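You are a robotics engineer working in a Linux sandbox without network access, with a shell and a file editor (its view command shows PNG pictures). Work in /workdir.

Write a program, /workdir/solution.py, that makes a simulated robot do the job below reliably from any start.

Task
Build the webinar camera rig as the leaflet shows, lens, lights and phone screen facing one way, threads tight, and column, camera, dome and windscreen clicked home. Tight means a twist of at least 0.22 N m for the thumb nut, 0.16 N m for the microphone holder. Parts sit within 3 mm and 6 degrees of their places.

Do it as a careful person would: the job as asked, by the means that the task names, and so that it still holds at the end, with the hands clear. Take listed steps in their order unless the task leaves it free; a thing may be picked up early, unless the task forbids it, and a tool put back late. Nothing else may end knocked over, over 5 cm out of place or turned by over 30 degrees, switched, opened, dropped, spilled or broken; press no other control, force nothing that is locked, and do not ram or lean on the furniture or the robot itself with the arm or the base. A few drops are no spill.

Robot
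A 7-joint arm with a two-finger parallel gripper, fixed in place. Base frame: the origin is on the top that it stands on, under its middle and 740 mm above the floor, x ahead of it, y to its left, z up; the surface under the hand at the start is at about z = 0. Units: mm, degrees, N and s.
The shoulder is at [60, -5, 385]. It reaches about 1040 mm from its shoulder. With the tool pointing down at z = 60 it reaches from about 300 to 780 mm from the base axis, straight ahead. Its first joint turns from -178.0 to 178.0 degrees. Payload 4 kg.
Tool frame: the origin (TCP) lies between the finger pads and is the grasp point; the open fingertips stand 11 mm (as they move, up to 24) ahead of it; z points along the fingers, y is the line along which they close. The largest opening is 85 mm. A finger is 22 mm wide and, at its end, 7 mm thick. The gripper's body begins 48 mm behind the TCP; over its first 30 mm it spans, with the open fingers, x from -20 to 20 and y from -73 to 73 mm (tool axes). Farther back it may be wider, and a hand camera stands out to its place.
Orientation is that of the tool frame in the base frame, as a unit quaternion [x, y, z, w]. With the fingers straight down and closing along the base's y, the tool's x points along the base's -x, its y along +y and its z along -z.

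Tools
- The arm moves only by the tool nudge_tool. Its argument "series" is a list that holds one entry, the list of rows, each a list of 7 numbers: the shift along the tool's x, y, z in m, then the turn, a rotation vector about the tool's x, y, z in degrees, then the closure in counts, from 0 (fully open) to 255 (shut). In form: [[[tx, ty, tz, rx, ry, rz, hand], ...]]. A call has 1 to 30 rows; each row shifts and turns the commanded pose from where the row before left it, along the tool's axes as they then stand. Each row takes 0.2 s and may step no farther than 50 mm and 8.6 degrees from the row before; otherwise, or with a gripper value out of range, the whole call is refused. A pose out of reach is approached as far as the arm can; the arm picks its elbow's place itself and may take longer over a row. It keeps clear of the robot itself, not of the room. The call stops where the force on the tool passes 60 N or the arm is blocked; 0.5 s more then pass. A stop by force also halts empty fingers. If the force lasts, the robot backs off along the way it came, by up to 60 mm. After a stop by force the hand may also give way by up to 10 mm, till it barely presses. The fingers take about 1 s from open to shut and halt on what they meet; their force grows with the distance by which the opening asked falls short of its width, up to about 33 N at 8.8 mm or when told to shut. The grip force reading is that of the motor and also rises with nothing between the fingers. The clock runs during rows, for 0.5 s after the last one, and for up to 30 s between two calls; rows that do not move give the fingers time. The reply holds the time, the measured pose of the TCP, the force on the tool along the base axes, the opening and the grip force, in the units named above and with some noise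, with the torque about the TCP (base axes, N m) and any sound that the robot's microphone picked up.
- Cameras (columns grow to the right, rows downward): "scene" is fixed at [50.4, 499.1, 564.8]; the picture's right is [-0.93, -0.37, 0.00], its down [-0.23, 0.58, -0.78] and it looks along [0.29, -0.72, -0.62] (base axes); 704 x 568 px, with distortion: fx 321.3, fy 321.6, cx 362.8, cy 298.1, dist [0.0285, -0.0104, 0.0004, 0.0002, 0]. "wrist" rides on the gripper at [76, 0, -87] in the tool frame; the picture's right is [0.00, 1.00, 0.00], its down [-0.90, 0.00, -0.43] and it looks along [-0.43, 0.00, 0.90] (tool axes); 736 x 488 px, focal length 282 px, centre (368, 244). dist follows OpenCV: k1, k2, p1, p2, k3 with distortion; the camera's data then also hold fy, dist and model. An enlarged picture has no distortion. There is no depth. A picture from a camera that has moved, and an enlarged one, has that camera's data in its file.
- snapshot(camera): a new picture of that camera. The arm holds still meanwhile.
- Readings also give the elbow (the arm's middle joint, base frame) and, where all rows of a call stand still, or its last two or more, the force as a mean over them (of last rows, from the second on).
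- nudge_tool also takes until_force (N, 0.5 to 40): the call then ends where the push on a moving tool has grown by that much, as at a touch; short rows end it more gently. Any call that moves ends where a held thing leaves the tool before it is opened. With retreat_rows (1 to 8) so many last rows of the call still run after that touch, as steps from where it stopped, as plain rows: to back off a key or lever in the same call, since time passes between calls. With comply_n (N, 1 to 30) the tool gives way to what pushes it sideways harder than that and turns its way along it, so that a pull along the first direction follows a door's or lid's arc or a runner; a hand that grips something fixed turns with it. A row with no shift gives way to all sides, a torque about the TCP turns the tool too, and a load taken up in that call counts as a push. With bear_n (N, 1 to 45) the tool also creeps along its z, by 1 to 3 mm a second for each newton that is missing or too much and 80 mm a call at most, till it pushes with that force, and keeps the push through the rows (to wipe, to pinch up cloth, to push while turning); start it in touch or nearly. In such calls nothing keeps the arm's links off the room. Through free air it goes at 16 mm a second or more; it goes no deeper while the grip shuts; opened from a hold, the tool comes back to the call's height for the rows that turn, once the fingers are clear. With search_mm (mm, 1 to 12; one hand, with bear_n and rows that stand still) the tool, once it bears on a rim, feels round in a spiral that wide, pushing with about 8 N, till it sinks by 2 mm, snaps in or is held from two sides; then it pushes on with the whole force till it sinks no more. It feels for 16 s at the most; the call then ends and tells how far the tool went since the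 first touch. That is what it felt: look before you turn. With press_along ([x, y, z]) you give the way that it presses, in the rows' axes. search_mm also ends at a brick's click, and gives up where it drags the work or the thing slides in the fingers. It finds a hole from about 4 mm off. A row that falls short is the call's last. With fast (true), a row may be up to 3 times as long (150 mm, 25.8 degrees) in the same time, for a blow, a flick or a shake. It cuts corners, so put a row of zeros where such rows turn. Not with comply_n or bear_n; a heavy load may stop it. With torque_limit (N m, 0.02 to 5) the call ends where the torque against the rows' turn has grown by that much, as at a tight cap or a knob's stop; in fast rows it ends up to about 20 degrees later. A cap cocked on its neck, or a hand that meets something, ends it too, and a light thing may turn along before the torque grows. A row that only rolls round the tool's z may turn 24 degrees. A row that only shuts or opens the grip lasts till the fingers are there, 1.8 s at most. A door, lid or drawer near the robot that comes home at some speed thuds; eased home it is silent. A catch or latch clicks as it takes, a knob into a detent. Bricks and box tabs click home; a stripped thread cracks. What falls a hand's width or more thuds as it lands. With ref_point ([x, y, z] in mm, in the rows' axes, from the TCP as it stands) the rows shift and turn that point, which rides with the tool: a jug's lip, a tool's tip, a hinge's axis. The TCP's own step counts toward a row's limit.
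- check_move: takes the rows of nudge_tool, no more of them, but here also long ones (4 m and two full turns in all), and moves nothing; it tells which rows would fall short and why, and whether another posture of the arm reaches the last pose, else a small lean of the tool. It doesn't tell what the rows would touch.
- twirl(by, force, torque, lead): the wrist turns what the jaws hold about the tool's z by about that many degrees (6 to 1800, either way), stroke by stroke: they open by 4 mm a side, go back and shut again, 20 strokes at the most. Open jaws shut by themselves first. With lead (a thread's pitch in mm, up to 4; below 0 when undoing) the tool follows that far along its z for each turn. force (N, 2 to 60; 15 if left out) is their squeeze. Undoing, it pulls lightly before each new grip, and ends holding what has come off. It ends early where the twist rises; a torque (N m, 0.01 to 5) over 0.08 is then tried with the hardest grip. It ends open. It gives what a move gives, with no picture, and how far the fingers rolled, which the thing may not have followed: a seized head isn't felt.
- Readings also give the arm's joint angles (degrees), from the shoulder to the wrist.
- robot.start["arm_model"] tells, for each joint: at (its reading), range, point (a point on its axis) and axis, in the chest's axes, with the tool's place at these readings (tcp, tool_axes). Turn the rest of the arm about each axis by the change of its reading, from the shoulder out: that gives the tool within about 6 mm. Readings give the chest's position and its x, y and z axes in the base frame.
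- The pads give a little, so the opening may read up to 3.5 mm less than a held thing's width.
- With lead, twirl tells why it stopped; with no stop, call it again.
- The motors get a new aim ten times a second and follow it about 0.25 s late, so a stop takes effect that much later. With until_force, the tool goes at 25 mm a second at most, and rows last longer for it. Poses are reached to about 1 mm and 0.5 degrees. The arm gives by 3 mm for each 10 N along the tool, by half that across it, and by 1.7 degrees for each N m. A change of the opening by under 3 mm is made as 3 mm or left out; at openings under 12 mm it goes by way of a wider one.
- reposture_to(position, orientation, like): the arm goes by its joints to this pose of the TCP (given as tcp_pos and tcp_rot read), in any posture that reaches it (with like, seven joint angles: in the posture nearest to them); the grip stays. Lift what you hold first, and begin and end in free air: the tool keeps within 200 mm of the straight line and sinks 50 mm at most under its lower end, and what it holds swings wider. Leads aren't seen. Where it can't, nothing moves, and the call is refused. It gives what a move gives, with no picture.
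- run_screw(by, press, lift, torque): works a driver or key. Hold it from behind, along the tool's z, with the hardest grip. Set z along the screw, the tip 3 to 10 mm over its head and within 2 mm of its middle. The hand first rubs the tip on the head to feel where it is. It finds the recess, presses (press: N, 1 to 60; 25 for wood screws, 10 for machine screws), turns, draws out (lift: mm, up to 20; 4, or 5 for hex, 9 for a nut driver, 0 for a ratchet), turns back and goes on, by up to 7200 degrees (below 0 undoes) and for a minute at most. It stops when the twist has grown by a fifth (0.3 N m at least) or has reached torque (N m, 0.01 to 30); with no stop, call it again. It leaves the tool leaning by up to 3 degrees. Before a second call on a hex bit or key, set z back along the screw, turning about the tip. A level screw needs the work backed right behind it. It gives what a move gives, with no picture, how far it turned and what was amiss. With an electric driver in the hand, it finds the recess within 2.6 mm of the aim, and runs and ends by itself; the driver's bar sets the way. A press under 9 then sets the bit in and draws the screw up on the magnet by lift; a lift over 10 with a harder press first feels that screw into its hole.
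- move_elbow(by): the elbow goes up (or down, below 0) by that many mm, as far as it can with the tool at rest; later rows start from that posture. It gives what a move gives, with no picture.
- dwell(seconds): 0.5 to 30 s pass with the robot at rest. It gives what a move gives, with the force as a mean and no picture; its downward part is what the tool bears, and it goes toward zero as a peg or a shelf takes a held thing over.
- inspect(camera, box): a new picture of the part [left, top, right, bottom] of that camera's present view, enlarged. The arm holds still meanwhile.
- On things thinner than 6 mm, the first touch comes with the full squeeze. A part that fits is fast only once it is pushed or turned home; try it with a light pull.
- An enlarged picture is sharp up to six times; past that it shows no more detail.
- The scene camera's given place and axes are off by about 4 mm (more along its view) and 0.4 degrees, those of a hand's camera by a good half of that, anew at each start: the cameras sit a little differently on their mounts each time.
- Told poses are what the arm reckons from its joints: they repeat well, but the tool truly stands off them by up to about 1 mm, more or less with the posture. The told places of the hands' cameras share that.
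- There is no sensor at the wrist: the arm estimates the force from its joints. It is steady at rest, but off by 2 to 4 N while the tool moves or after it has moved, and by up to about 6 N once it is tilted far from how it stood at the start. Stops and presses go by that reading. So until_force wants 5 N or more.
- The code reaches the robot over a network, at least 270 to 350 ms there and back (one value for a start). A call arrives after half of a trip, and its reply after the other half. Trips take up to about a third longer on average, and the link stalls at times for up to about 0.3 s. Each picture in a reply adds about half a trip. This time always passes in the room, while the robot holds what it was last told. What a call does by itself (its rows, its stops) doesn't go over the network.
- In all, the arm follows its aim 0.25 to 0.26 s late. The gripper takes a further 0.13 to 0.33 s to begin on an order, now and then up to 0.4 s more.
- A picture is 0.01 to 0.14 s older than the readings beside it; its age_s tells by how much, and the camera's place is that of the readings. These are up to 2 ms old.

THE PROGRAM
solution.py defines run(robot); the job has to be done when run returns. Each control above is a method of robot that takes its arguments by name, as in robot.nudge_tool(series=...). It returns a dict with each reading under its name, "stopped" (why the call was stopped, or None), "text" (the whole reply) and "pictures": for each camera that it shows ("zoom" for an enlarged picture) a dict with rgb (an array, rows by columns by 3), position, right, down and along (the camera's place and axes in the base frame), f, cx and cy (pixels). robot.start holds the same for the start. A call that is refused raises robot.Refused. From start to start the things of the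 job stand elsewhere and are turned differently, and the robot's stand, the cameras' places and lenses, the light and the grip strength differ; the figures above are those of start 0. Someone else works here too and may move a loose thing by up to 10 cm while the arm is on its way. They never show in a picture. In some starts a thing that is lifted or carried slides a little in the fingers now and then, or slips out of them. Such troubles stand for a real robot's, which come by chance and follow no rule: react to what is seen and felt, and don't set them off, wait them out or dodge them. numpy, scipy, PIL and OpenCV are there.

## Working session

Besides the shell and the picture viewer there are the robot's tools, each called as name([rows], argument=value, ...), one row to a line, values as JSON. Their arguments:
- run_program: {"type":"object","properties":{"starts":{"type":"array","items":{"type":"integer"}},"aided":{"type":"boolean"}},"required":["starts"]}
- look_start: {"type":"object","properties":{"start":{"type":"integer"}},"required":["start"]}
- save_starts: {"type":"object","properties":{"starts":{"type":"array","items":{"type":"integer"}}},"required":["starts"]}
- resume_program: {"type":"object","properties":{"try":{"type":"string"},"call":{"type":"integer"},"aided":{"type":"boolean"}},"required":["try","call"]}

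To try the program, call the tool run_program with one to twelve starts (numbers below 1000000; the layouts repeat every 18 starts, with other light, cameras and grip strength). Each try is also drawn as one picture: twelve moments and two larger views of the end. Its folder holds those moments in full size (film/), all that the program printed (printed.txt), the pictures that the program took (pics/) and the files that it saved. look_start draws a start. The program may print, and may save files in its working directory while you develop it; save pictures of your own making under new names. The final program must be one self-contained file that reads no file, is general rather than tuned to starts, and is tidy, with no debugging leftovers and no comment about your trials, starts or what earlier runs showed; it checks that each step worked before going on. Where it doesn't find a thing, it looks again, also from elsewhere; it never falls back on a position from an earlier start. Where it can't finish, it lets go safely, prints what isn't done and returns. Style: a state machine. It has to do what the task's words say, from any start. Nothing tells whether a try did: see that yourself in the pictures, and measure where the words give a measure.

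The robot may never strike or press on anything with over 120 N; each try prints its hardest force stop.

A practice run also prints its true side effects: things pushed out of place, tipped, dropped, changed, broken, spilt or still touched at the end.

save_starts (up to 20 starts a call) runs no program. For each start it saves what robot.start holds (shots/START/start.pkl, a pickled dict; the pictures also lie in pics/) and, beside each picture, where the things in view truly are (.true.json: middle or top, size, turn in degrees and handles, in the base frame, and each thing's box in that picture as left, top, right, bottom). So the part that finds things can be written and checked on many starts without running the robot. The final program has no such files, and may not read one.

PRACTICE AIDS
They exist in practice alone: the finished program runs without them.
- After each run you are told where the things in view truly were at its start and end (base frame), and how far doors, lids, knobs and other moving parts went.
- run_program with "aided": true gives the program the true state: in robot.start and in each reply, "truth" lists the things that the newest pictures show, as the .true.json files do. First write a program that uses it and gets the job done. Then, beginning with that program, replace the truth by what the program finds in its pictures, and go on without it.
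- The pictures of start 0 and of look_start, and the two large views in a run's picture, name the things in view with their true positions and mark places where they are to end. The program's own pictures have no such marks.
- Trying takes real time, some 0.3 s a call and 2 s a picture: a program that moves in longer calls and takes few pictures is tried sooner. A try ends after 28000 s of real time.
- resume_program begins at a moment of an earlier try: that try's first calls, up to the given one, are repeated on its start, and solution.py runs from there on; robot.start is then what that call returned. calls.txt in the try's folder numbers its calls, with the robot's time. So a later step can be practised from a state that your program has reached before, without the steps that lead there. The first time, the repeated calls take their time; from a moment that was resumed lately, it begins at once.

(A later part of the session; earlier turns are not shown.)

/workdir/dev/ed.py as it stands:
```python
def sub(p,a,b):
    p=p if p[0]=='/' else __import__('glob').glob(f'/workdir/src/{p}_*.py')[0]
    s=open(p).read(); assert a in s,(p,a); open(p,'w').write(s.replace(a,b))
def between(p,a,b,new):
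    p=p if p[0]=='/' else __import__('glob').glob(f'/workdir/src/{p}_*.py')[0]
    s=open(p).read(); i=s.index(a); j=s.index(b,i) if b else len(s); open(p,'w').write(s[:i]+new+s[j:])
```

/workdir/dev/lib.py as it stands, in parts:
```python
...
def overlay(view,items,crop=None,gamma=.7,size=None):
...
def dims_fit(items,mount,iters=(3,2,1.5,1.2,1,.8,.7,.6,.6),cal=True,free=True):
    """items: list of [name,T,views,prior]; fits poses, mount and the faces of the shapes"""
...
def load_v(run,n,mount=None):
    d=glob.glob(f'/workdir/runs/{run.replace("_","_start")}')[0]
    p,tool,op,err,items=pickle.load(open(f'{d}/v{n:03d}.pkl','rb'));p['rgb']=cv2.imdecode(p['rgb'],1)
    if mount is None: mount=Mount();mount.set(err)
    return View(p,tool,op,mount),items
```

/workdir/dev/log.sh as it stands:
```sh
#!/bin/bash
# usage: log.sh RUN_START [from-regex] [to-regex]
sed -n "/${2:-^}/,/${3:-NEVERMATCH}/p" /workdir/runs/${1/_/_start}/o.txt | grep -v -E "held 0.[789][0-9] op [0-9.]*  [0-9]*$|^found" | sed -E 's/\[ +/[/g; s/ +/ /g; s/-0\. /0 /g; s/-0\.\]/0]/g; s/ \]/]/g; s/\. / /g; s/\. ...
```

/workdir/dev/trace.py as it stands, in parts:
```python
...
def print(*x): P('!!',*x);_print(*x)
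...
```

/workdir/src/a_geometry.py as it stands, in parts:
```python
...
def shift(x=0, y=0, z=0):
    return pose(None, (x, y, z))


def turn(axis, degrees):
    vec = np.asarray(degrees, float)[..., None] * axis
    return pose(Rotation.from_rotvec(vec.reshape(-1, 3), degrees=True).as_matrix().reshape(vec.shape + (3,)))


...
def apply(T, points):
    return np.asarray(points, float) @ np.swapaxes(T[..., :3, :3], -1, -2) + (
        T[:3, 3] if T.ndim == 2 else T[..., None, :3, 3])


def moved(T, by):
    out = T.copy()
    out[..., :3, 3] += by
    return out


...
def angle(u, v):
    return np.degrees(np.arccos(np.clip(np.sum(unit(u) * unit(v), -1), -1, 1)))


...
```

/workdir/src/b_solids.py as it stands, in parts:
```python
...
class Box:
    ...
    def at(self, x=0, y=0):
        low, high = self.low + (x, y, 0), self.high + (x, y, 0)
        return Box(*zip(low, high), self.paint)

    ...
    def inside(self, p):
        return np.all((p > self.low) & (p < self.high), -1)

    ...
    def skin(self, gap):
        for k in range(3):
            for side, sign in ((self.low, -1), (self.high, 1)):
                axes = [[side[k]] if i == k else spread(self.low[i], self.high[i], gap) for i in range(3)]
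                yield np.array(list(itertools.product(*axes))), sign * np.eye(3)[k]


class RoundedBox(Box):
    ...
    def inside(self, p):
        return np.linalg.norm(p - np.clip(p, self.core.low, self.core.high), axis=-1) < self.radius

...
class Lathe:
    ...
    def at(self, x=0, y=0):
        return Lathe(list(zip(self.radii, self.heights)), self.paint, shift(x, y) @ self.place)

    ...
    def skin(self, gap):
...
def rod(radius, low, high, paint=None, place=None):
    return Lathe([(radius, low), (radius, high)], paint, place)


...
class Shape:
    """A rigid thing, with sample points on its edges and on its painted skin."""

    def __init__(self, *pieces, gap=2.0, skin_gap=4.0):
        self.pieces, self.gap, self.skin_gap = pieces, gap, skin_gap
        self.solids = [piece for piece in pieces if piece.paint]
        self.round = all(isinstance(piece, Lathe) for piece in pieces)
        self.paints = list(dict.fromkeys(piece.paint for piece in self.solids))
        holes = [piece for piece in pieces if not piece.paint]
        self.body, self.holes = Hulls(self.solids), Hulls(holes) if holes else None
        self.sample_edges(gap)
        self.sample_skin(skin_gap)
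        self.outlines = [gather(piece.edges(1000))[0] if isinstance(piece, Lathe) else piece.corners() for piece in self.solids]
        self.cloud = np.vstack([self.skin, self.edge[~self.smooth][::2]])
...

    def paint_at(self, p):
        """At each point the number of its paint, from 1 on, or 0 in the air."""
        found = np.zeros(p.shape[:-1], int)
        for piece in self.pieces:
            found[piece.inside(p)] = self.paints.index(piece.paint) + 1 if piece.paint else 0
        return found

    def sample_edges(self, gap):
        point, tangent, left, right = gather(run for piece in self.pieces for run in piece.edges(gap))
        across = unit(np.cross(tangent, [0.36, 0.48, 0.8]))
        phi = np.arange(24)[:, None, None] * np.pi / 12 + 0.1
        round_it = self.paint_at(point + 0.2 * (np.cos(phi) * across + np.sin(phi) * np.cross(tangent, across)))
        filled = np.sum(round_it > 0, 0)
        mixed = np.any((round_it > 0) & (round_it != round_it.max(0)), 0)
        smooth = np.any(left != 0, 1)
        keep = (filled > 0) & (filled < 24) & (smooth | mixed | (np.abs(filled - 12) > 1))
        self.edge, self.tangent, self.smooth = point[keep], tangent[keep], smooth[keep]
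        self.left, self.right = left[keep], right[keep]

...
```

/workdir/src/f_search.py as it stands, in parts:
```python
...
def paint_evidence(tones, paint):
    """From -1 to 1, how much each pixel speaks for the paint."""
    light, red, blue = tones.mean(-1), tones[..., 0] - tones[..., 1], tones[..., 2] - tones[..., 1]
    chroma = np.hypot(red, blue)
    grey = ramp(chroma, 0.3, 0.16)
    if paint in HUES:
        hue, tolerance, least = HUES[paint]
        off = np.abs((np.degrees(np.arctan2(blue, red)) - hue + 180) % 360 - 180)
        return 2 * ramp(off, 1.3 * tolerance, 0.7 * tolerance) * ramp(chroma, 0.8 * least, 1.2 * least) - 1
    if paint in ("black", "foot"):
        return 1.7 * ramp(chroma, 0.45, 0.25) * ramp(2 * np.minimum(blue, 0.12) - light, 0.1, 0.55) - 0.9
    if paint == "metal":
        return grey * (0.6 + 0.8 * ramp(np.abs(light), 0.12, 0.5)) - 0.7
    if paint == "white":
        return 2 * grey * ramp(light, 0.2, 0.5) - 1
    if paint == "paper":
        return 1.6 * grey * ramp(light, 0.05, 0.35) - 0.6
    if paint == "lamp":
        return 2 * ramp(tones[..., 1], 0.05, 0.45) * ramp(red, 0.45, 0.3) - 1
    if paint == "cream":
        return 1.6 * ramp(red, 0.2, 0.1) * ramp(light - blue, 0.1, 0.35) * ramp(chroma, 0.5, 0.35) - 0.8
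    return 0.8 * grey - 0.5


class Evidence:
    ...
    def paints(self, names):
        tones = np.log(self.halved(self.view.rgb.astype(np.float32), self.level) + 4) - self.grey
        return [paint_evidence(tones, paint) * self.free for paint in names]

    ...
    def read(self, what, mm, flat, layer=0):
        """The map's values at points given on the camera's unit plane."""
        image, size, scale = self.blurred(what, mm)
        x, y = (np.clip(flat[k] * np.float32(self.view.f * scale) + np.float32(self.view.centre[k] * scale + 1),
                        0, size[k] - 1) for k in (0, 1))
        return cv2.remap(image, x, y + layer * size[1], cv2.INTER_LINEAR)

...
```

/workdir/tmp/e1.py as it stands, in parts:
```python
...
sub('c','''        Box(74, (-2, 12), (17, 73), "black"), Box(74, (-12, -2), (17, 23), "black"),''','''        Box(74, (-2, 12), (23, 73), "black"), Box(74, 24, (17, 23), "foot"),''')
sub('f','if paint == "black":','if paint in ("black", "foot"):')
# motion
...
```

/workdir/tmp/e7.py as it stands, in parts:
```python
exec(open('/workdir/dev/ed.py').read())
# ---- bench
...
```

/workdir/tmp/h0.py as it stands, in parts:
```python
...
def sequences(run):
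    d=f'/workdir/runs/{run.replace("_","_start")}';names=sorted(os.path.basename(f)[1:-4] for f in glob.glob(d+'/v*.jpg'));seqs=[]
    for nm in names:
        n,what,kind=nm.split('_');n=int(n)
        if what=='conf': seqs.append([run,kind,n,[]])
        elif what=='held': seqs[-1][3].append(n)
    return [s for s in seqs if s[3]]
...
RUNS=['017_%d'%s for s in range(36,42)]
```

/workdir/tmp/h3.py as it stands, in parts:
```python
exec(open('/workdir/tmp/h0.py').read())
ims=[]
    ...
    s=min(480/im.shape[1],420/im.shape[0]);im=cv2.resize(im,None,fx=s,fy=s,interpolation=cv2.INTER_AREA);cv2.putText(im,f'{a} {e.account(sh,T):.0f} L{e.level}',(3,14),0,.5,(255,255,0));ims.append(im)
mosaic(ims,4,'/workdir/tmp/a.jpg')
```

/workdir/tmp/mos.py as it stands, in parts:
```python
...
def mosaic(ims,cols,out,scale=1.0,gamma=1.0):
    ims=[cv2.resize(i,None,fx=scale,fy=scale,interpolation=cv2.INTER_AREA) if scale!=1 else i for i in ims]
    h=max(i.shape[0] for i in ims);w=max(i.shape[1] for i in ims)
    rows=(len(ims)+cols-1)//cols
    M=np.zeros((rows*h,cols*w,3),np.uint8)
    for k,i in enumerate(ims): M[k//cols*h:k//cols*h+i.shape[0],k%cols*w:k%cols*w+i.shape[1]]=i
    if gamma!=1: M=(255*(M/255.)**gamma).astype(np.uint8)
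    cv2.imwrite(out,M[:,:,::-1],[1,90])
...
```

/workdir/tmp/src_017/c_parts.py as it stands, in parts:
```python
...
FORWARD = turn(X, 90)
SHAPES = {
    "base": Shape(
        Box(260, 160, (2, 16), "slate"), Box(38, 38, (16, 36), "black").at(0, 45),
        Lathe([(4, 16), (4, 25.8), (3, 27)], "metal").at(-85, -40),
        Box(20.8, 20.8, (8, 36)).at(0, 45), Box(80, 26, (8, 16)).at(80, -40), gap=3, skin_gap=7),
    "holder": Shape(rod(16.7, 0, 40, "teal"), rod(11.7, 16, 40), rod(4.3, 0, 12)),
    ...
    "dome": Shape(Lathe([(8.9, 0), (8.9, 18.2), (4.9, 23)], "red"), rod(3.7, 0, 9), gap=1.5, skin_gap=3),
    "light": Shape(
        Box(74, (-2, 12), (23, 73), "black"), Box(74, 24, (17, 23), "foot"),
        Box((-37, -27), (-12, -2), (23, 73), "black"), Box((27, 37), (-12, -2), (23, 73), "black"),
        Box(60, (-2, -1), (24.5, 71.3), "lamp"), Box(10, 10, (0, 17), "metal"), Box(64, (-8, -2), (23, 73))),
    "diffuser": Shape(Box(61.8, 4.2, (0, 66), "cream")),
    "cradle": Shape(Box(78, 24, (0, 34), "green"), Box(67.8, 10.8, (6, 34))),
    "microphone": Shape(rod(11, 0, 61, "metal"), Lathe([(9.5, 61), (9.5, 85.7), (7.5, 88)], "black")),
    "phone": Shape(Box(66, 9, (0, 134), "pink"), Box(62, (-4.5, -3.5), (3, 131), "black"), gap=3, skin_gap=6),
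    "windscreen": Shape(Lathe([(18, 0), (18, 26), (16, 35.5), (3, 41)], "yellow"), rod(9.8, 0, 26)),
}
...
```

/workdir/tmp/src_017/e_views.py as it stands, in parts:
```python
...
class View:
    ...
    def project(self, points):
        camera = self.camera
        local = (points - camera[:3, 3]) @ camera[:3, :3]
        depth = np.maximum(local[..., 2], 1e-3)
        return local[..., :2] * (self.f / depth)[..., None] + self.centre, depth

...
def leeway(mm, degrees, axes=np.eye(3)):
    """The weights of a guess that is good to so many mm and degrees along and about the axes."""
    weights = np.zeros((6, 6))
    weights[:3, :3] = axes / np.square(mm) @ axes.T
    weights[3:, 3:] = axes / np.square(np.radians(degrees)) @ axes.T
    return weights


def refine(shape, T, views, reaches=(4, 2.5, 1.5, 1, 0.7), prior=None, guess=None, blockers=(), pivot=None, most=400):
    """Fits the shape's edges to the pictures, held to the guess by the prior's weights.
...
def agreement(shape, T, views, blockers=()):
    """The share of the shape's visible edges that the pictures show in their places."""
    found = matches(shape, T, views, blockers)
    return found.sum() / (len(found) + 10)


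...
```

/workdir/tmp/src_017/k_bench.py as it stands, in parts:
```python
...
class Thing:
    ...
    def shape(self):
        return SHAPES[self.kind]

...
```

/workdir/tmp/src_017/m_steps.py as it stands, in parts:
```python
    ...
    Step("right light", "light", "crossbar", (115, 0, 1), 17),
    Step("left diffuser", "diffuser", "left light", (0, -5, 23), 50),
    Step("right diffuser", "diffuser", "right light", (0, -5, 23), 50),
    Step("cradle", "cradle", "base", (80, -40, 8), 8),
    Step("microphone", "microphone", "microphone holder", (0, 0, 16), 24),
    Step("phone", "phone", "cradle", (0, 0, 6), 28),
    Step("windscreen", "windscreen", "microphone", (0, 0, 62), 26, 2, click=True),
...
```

```bash
cd /workdir && cat > tmp/h4.py <<'E'
exec(open('/workdir/tmp/h0.py').read())
ims=[];W=int(sys.argv[1]);C=int(sys.argv[2]);R=os.environ.get('R','017')
for a in sys.argv[3:]:
    r,h=a.split(':');v,it=load_v(R+'_'+r,int(h));k,T=it[0];sh=SHAPES[k]
    im=overlay(v,[(sh,T)],crop=1.15,gamma=.55,size=W) if not os.environ.get('RAW') else None
    if im is None:
        uv=v.project(apply(T,sh.edge))[0]; c=(uv.max(0)+uv.min(0))/2; r=max(10,min(400,(uv.max(0)-uv.min(0)).max()/2*1.15));s=W/(2*r);o=c-r
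        im=cv2.warpAffine((255*(v.rgb/255.)**.5).astype(np.uint8),np.array([[s,0,-o[0]*s],[0,s,-o[1]*s]]),(W,W),flags=cv2.INTER_CUBIC)
    cv2.putText(im,a,(3,14),0,.5,(255,255,0));ims.append(im)
mosaic(ims,C,'/workdir/tmp/a.jpg')
E
OMP_NUM_THREADS=1 timeout 300 python3 tmp/h4.py 500 3 36:59 39:40 41:63 36:97 40:83 41:5
```

```text
(no output)
```

View /workdir/tmp/a.jpg

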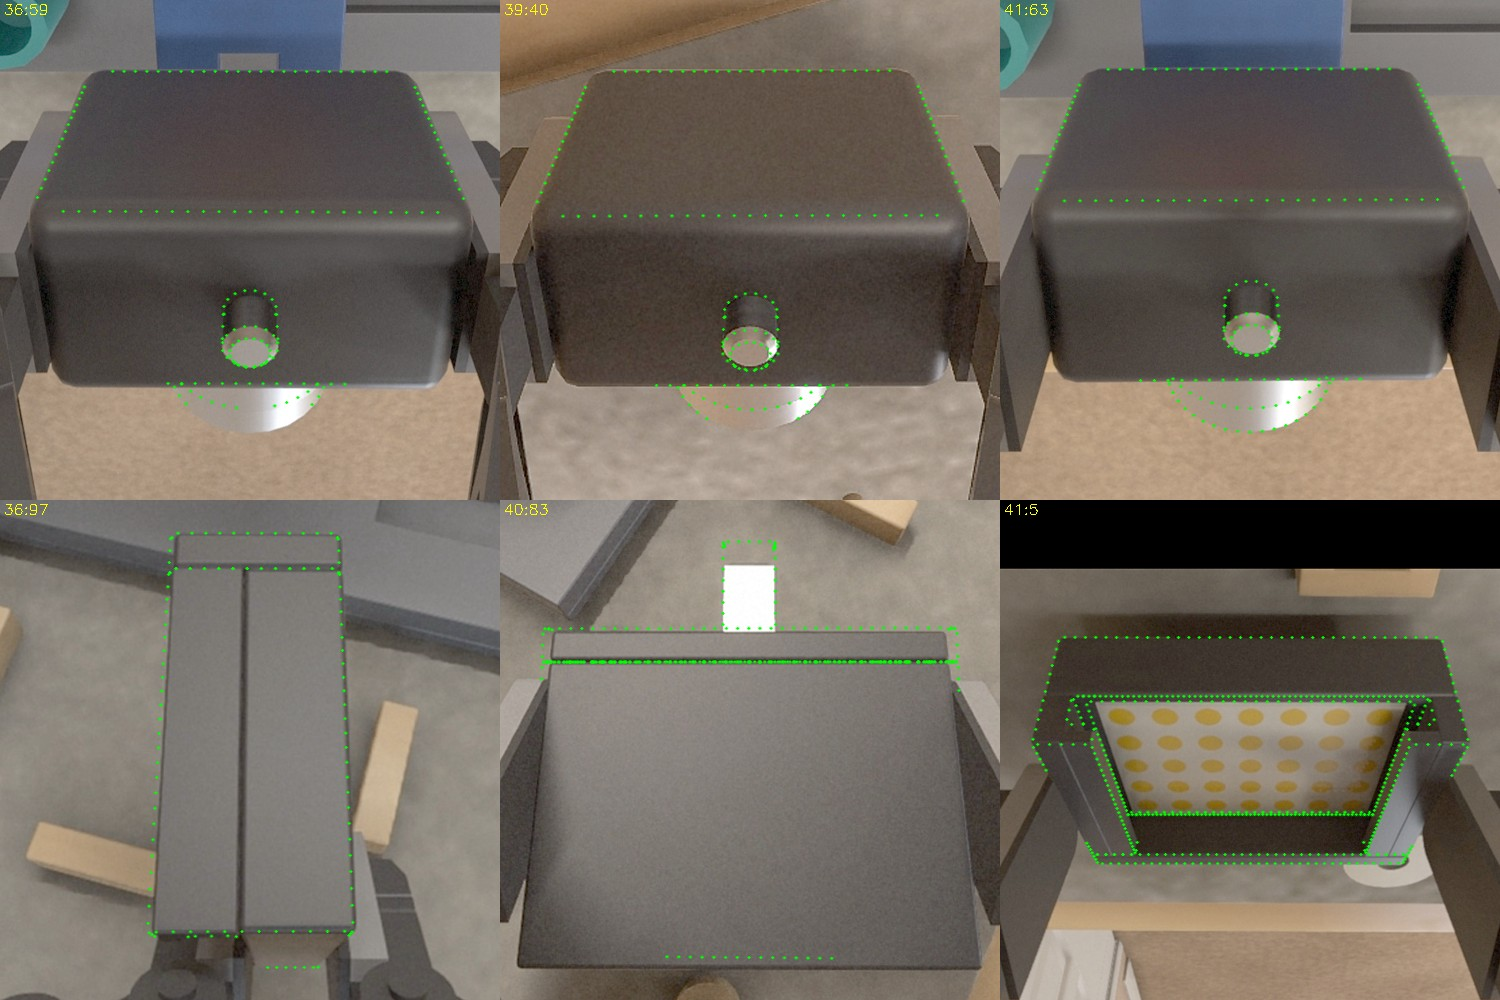

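```bash
cd /workdir && python3 - <<'E'
exec(open('/workdir/dev/ed.py').read())
# seams
sub('b','''    """A rigid thing, with sample points on its edges and on its painted skin."""

    def __init__(self, *pieces, gap=2.0, skin_gap=4.0):
        self.pieces, self.gap, self.skin_gap = pieces, gap, skin_gap
''','''    """A rigid thing, with sample points on its edges, on the seams between its pieces if they show, and on its skin."""

    def __init__(self, *pieces, gap=2.0, skin_gap=4.0, seams=False):
        self.pieces, self.gap, self.skin_gap, self.seams = pieces, gap, skin_gap, seams
''')
sub('b','''    def paint_at(self, p):
        """At each point the number of its paint, from 1 on, or 0 in the air."""
        found = np.zeros(p.shape[:-1], int)
        for piece in self.pieces:
            found[piece.inside(p)] = self.paints.index(piece.paint) + 1 if piece.paint else 0
        return found
''','''    def paint_at(self, p, by_piece=False):
        """At each point the number of its paint or piece, from 1 on, or 0 in the air."""
        found = np.zeros(p.shape[:-1], int)
        for k, piece in enumerate(self.pieces):
            found[piece.inside(p)] = (k if by_piece else self.paints.index(piece.paint)) + 1 if piece.paint else 0
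        return found
''')
sub('b','''np.sin(phi) * np.cross(tangent, across)))
''','''np.sin(phi) * np.cross(tangent, across)), self.seams)
''')
sub('b','''        self.edge, self.tangent, self.smooth = point[keep], tangent[keep], smooth[keep]
''','''        if self.seams:
            keep &= np.isin(np.arange(len(point)), np.unique(np.hstack([point, tangent]).round(1), True, axis=0)[1])
        self.edge, self.tangent, self.smooth = point[keep], tangent[keep], smooth[keep]
''')
between('c','''    "light": Shape(''','''    "diffuser"''','''    "light": Shape(
        Box(74, (-2, 12), (23, 73), "black"), Box(74, 24, (17, 23), "black"), Box(10, 10, (0, 17), "metal"),
        *(Box(5, (-12, -2), (23, 73), "black").at(x) for x in (-34.5, 34.5)),
        *(Box(5, (-12, -8), (23, 73), "black").at(x) for x in (-29.5, 29.5)),
        Box(60, (-2, -1), (24.5, 71.3), "lamp"), seams=True),
''')
sub('f','''    if paint in ("black", "foot"):''','''    if paint == "black":''')
E
cat > tmp/m1.py <<'E'
exec(open('/workdir/tmp/h0.py').read())
kind=sys.argv[1]
print(len(SHAPES[kind].edge))
for run in RUNS[:int(sys.argv[2])] if sys.argv[2][0]!='r' else ['017_'+sys.argv[2][1:]]:
    d=f'/workdir/runs/{run.replace("_","_start")}';names=sorted(os.path.basename(f)[1:-4] for f in glob.glob(d+f'/v*_{kind}.jpg'))
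    groups=[]
    for nm in names:
        n,what,_=nm.split('_');n=int(n)
        if what in sys.argv[3]:
            if groups and groups[-1][-1]==n-1 and what!='conf': groups[-1].append(n)
            else: groups.append([n])
    M=None;items=[]
    for g in groups:
        if len(g)<2: continue
        V=[load_v(run,n,M) for n in g];M=V[0][0].mount;V=[load_v(run,n,M) for n in g]
        items.append([kind,V[0][1][0][1],[v for v,_ in V],leeway(2,2)])
    if items: print(run,len(items));dims_fit(items,M,iters=(1.5,1.2,1,.8,.7,.6,.6),cal=False)
E
OMP_NUM_THREADS=1 timeout 500 python3 tmp/m1.py light 6 exam,seat | grep -v mount
```

```text
969
017_36 7
light: B[-36.7 37.2 -1.9 12.1 23.2 73.1] B[-36.8 36.8 -11.8 12.2 17.5 23.1] B[-5.1 5.3 -5.2 5.2 1.0 17.4] B[-37.0 -32.3 -11.8 -1.9 23.3 73.3] B[32.5 37.0 -11.9 -1.8 22.9 73.3] B[-31.8 -27.1 -11.8 -7.4 22.8 73.4] B[27.2 31.5 -11.9 -7.5 22.8 73.3] B[-30.0 29.5 -2.1 (-1) 24.9 71.6] 
017_37 8
light: B[-37.0 36.9 -1.9 11.9 23.0 73.0] B[-36.9 37.0 -11.9 12.1 17.3 23.0] B[-5.1 5.1 -5.0 5.3 0.6 17.3] B[-37.1 -32.3 -12.0 -2.1 23.1 73.2] B[32.1 36.8 -11.9 -2.0 22.9 73.2] B[-31.9 -27.2 -12.0 -8.3 23.0 73.3] B[27.0 32.0 -12.1 -7.9 22.9 73.3] B[-30.3 28.4 -2.3 (-1) 25.7 70.8] 
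017_38 4
light: B[-36.6 37.0 -2.0 11.8 22.8 72.5] B[-36.5 37.0 -11.9 11.9 16.7 22.8] B[-4.7 5.4 -5.1 5.0 0.0 (17)] B[-36.7 -32.0 -12.0 -2.1 22.9 72.5] B[32.3 37.2 -11.9 -2.2 22.8 72.8] B[-32.0 -26.9 -12.0 -7.7 22.7 72.7] B[27.2 32.3 -12.0 -7.7 22.6 72.9] B[-29.2 30.4 -2.3 (-1) 24.5 70.8] 
017_39 5
light: B[-37.0 37.2 -1.9 12.2 22.8 72.8] B[-37.1 37.2 -11.6 12.2 17.0 22.8] B[-5.0 5.2 -4.9 5.3 0.3 16.8] B[-37.0 -32.0 -11.8 -2.0 23.2 72.9] B[32.3 37.1 -11.7 -1.9 23.0 72.9] B[-31.7 -27.2 -11.9 -7.6 22.9 72.8] B[27.2 32.1 -11.8 -7.5 22.9 72.8] B[-29.6 28.8 -1.8 (-1) 24.7 71.1] 
017_40 7
light: B[-37.0 36.9 -1.9 12.0 23.0 72.7] B[-36.9 37.0 -11.5 12.2 16.9 23.0] B[-5.1 5.0 -4.7 4.9 0.3 16.9] B[-37.1 -32.3 -11.9 -2.1 23.0 73.0] B[32.0 36.9 -11.9 -2.1 22.8 73.0] B[-32.1 -27.2 -11.9 -7.6 23.0 72.9] B[27.0 32.1 -11.8 -7.6 23.0 72.9] B[-29.7 30.0 -2.1 (-1) 24.6 71.1] 
017_41 5
light: B[-36.9 37.1 -2.5 11.3 23.3 72.8] B[-36.4 37.0 -12.3 (12) 17.2 23.1] B[-4.9 5.5 -5.3 (5) 0.5 17.2] B[-36.6 -32.0 -12.4 -1.8 23.2 73.0] B[32.3 37.2 -12.0 -2.3 22.8 72.9] B[-31.9 -26.8 -12.0 -8.1 22.8 73.1] B[27.3 32.0 -12.2 -7.9 22.9 73.2] B[-28.9 30.1 -2.7 (-1) 24.8 71.3] 
```

```bash
cd /workdir && python3 - <<'E'
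exec(open('/workdir/dev/ed.py').read())
sub('c','Box(5, (-12, -8), (23, 73), "black")','Box(5, (-12, -7.6), (23, 73), "black")')
sub('c','Box(60, (-2, -1), (24.5, 71.3), "lamp")','Box(59.6, (-2, -1), (24.7, 71.2), "lamp")')
sub('m','(0, -5, 23)','(0, -4.8, 23)')
E
ls runs/017_start40/*phone.jpg | sed 's/.*\///' | tr '\n' ' '; W=170 dev/log.sh 017_40 "== phone" | head -70; OMP_NUM_THREADS=1 timeout 500 python3 tmp/m1.py cradle 6 exam,seat | grep -v mount
```

```text
v173_exam_microphone.jpg v174_exam_microphone.jpg v175_conf_microphone.jpg v176_held_microphone.jpg v177_held_microphone.jpg v178_held_microphone.jpg v179_seat_microphone.jpg v180_seat_microphone.jpg v181_conf_phone.jpg v182_held_phone.jpg v183_held_phone.jpg v184_held_phone.jpg v185_held_phone.jpg v186_held_phone.jpg v187_held_phone.jpg v188_held_phone.jpg v189_held_phone.jpg v190_held_phone.jpg v191_held_phone.jpg v192_held_phone.jpg v193_exam_phone.jpg v194_exam_phone.jpg v195_exam_phone.jpg v196_conf_phone.jpg v197_held_phone.jpg v198_held_phone.jpg v199_held_phone.jpg v200_held_phone.jpg v201_seat_phone.jpg v202_seat_phone.jpg v203_conf_phone.jpg == phone call 815 base [1.2 -0.6 0][0.1 -0.6 -0.4] t 1795.30 cpu 329 real 3599
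 plan final 7.21 tilt 15>15 w 9.0 slack 7.0 at [-15.2 0 129.3] cpu 331
 confirm True 0.74 [-3 -0.7 -0.4][-0.4 1.4 -0.1] 181
 held 0.78 op 8.80 [-37.3 2.1 -26.1][-2.7 -58.5 0.8] 182
!! phone: no clear way with the part
!! phone: the arm fell short on its way (None)
 held 0.80 op 8.80 [1.4 0.7 1.7][0 2.8 -0.4] 184
 #830 [] t=1826 h=33.5 F=[0.6 -1.8 0.4] row 2: the force on the tool passed its limit at 60 N (the readings are from after the stop)
!! phone: the arm fell short on its way (stopped in row 2: the force on the tool passed its limit at 60 N (the readings are from after the stop); the commanded pose is no
!! phone: the arm fell short on its way (None)
 held 0.78 op 8.80 [-1.7 -0.4 -1.8][-0.1 -2.2 0.4] 186
!! phone: the arm fell short on its way (None)
 held 0.78 op 8.80 [8.3 -2.5 -25.3][2.6 -26.5 1.1] 187
 #839 [] t=1839 h=60.6 F=[-1.5 0.3 0.4] row 2: the force on the tool passed its limit at 60 N (the readings are from after the stop)
!! phone: the arm fell short on its way (stopped in row 2: the force on the tool passed its limit at 60 N (the readings are from after the stop); the commanded pose is no
 held 0.81 op 8.80 [0.2 -0.4 -5.7][0 0.3 0.3] 188
 #842 [] t=1843 h=63.1 F=[-1.8 -1.0 1.1] row 3: the force on the tool passed its limit at 60 N (the readings are from after the stop)
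!! phone: the arm fell short on its way (stopped in row 3: the force on the tool passed its limit at 60 N (the readings are from after the stop); the commanded pose is no
 held 0.82 op 8.80 [-0.8 0.2 -1.2][0.2 -0.4 -0.2] 189
 #845 [] t=1848 h=52.6 F=[0.5 0.7 -1.8] row 4: the force on the tool passed its limit at 66 N (the readings are from after the stop)
!! phone: the arm fell short on its way (stopped in row 4: the force on the tool passed its limit at 66 N (the readings are from after the stop); the commanded pose is no
 held 0.64 op 8.80 [-1.3 0.5 2.3][1.3 5.2 -0.8] 190
 #848 [] t=1852 h=51.6 F=[-2.5 -0.5 -0.2] row 4: the force on the tool passed its limit at 60 N (the readings are from after the stop)
!! phone: the arm fell short on its way (stopped in row 4: the force on the tool passed its limit at 60 N (the readings are from after the stop); the commanded pose is no
 held 0.60 op 9.60 [9 3.2 12.4][-2.5 53.2 -2] 191
 held 0.60 op 9.20 [0.6 -0.6 -8.2][-0.5 1.7 0.7] 192
 #856 [5] t=1863 h=13.5 F=[-0.5 0.7 0.3] row 3: TOUCH
 examine phone 0.57 [-239 -102 75] tilt 0 [17.4 26.8 -35.9][31.2 -25.6 -1.1] [193 194 195]
 plan final 5.62 tilt 45>46 w 66.0 slack 7.0 at [0 -3.5 62.3] cpu 342
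 confirm True 0.63 [0.7 0.2 -0.3][-0.1 0 -0.2] 196
 held 0.61 op 66.00 [0.9 -0.3 -0.2][-0.8 -4.4 -0.4] 197
 held 0.62 op 66.00 198
 held 0.60 op 66.00 [1.6 0.4 2.9][0.5 1.9 0.2] 199
 held 0.60 op 66.00 [-0.5 0 -0.6][-0.1 -1.6 -0.6] 200
 aligned: seat moved [0.9 1.2 -0.4] off [0.7 -0.4 31.5][0 -0.3 -0.4]
 #890 [7] t=1913 h=24.2 F=[-0.5 -1.4 1.4] row 5: TOUCH
 #892 [9 3.5] t=1924 h=0.9 F=[-2.1 -0.3 2.1] row 8: SANK went: [-3.8 0.9 -22.8] 
 inserted [-4.2 -2.6 1.2][-3.2 1.2 0.6] 
 seat True 0.58 [0.6 0.3 24.6][0.6 -0.5 0.3] [201 202]
!! phone: the part sits 0.4 mm aside 24.6 mm high and 0.9 degrees askew
 plan final 7.15 tilt 30>30 w 9.0 slack 7.0 at [-7 0 134.1] cpu 345
 confirm False 0.29 [0 0 0][0 0 0] 203
!! phone: the part has moved
 examine phone 0.38 LOST []
!! phone: the part isn't to be seen
 look_for phone 0.39 [74 4 110] tilt 6
 examine phone 0.37 LOST []
!! phone: the part isn't to be seen
!! Not done: phone windscreen
484
017_38 13
cradle: B[-39.0 38.9 -11.9 11.9 -0.1 33.6] B[-34.0 34.0 -5.4 5.4 9.0 33.6] 
017_40 10
cradle: B[-39.0 38.9 -11.9 11.9 0.1 33.6] B[-33.9 34.0 -5.3 5.3 8.1 33.6] 
```

```bash
cd /workdir && W=170 dev/log.sh 017_40 "== cradle" "== microphone$" | grep -E "seat True|inserted|plan|!!" | head -30; RAW=1 OMP_NUM_THREADS=1 timeout 300 python3 tmp/h4.py 400 4 40:181 40:193 40:194 40:195 40:196 40:197 40:201 40:202
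```

```text
 plan rest 2.80 tilt 45>45 w 24.0 slack 7.0 at [10.6 0 34.7] [-128 -136 8.6] cpu 263
 plan final 3.36 tilt 30>30 w 78.0 slack 7.0 at [0 -1.1 35.1] cpu 267
!! cradle: no clear way with the part
 plan final 3.35 tilt 30>30 w 78.0 slack 7.0 at [0 1.1 35.1] cpu 276
!! cradle: no clear way with the part
 plan final 3.78 tilt 30>30 w 78.0 slack 7.0 at [0 -1.1 35.1] cpu 284
!! cradle: the part has moved
 plan final 3.73 tilt 30>30 w 78.0 slack 7.0 at [0 -1.1 35.1] cpu 288
!! cradle: no clear way with the part
 plan final 3.46 tilt 30>30 w 78.0 slack 7.0 at [0 1.1 35.1] cpu 298
!! cradle: no clear way with the part
 plan final 4.39 tilt 15>15 w 78.0 slack 7.0 at [0 11.1 29.5] cpu 308
!! cradle: no clear way with the part
 plan final 4.40 tilt 15>15 w 78.0 slack 7.0 at [0 -11.1 29.5] cpu 315
!! cradle: no clear way with the part
 plan final 4.64 tilt 45>45 w 78.0 slack 7.0 at [0 0 34.7] cpu 321
 inserted [0.3 0.6 0.2][0.2 -0.1 0.1] 
 seat True 0.87 [-1.3 0.2 -0.7][0 1.7 0.3] [171 172]
 plan final 2.08 tilt 30>29 w 22.0 slack 7.0 at [-5.3 0 56.5] cpu 328
 inserted [0.6 0.6 1.8][0.1 -0.2 -0.3] 
 seat True 0.80 [0.2 -0.1 -0.3][-0.1 1 -0.4] [179 180]
 plan final 7.21 tilt 15>15 w 9.0 slack 7.0 at [-15.2 0 129.3] cpu 331
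!! phone: no clear way with the part
!! phone: the arm fell short on its way (None)
!! phone: the arm fell short on its way (stopped in row 2: the force on the tool passed its limit at 60 N (the readings are from after the stop); the commanded pose is no
!! phone: the arm fell short on its way (None)
!! phone: the arm fell short on its way (None)
!! phone: the arm fell short on its way (stopped in row 2: the force on the tool passed its limit at 60 N (the readings are from after the stop); the commanded pose is no
!! phone: the arm fell short on its way (stopped in row 3: the force on the tool passed its limit at 60 N (the readings are from after the stop); the commanded pose is no
!! phone: the arm fell short on its way (stopped in row 4: the force on the tool passed its limit at 66 N (the readings are from after the stop); the commanded pose is no
```

View /workdir/tmp/a.jpg

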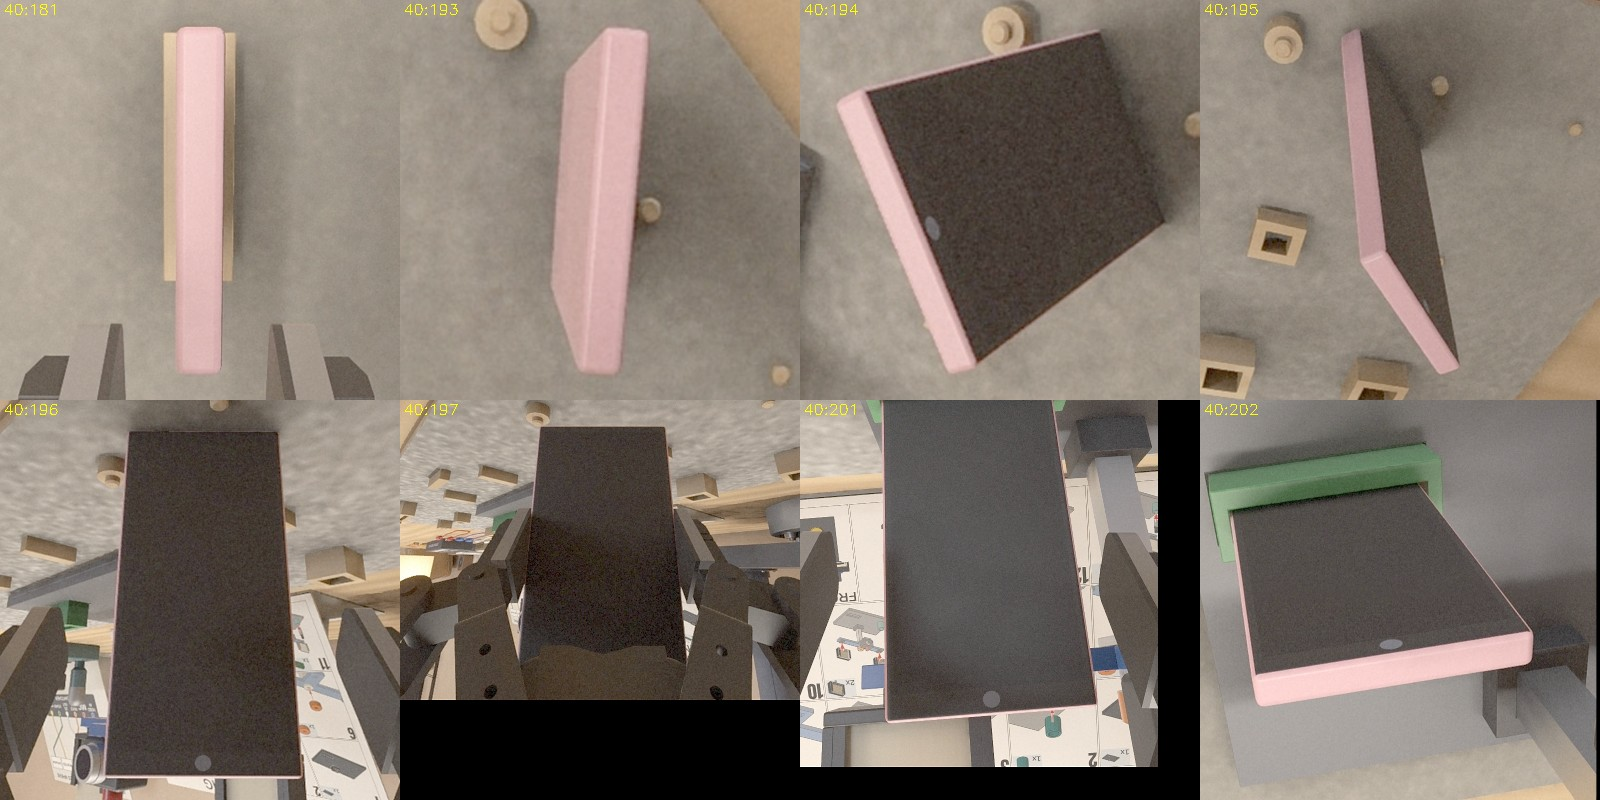

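```bash
cd /workdir && python3 - <<'E'
exec(open('/workdir/dev/ed.py').read())
between('c','''    "phone": Shape(''','''    "windscreen"''','''    "phone": Shape(Box(66, 9, (0, 134), "pink"), Box(64.4, (-4.5, -4), (0.8, 133.2), "black"),
                   rod(2.7, 4, 4.6, "metal", shift(z=130) @ FORWARD), gap=3, skin_gap=6),
''')
sub('c','Box(80, 26, (8, 16)).at(80, -40)','Box(80, 26, (7, 16)).at(80, -40)')
sub('c','Box(67.8, 10.8, (6, 34))','Box(67.8, 10.8, (9, 34))')
sub('m','(80, -40, 8), 8)','(80, -40, 7), 9)')
sub('m','(0, 0, 6), 28)','(0, 0, 9), 25)')
E
cat > tmp/m2.py <<'E'
exec(open('/workdir/tmp/h0.py').read())
M=load_v('017_40',193)[0].mount
V=[load_v('017_40',n,M) for n in (193,194,195,196)];W=[load_v('017_40',n,M) for n in (201,202)]
sh=SHAPES['phone']
T2=moved(W[0][1][0][1],-22*Z)
best=max(((agreement(sh,f,[w for w,_ in W]),f) for f in [refine(sh,T2@turn(X,a)@shift(z=z),[w for w,_ in W],(5,3,2,1),leeway(3,3),pivot=np.zeros(3)) for a in(-4,0,4) for z in (-3,0,4)]),key=lambda x:x[0])
print(best[0],best[1][:3,3],angle(best[1][:3,2],Z))
items=[['phone',V[0][1][0][1],[v for v,_ in V],leeway(3,3)]]
dims_fit(items,M,iters=(2.5,1.5,1.2,1,.8,.7,.6,.6),cal=False)
ims=[overlay(v,[(sh,items[0][1])],crop=1.1,size=600) for v,_ in (V[1],V[3])]+[overlay(w,[(sh,best[1])],crop=1.1,size=600) for w,_ in W[1:]]
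mosaic(ims,3,'/workdir/tmp/a.jpg')
E
OMP_NUM_THREADS=1 timeout 300 python3 tmp/m2.py
```

```text
0.6701286918144799 [391.97 390.9   24.09] 3.8251957142309525
phone: B[-32.4 32.8 -4.4 4.2 1.2 133.8] B[-32.4 31.9 -4.2 (-4) 1.1 132.9] L[(2.7) (4) 2.5 4.7] 
mount [-0.6   0.76 -1.76] [ 0.06 -0.11 -0.19]
```

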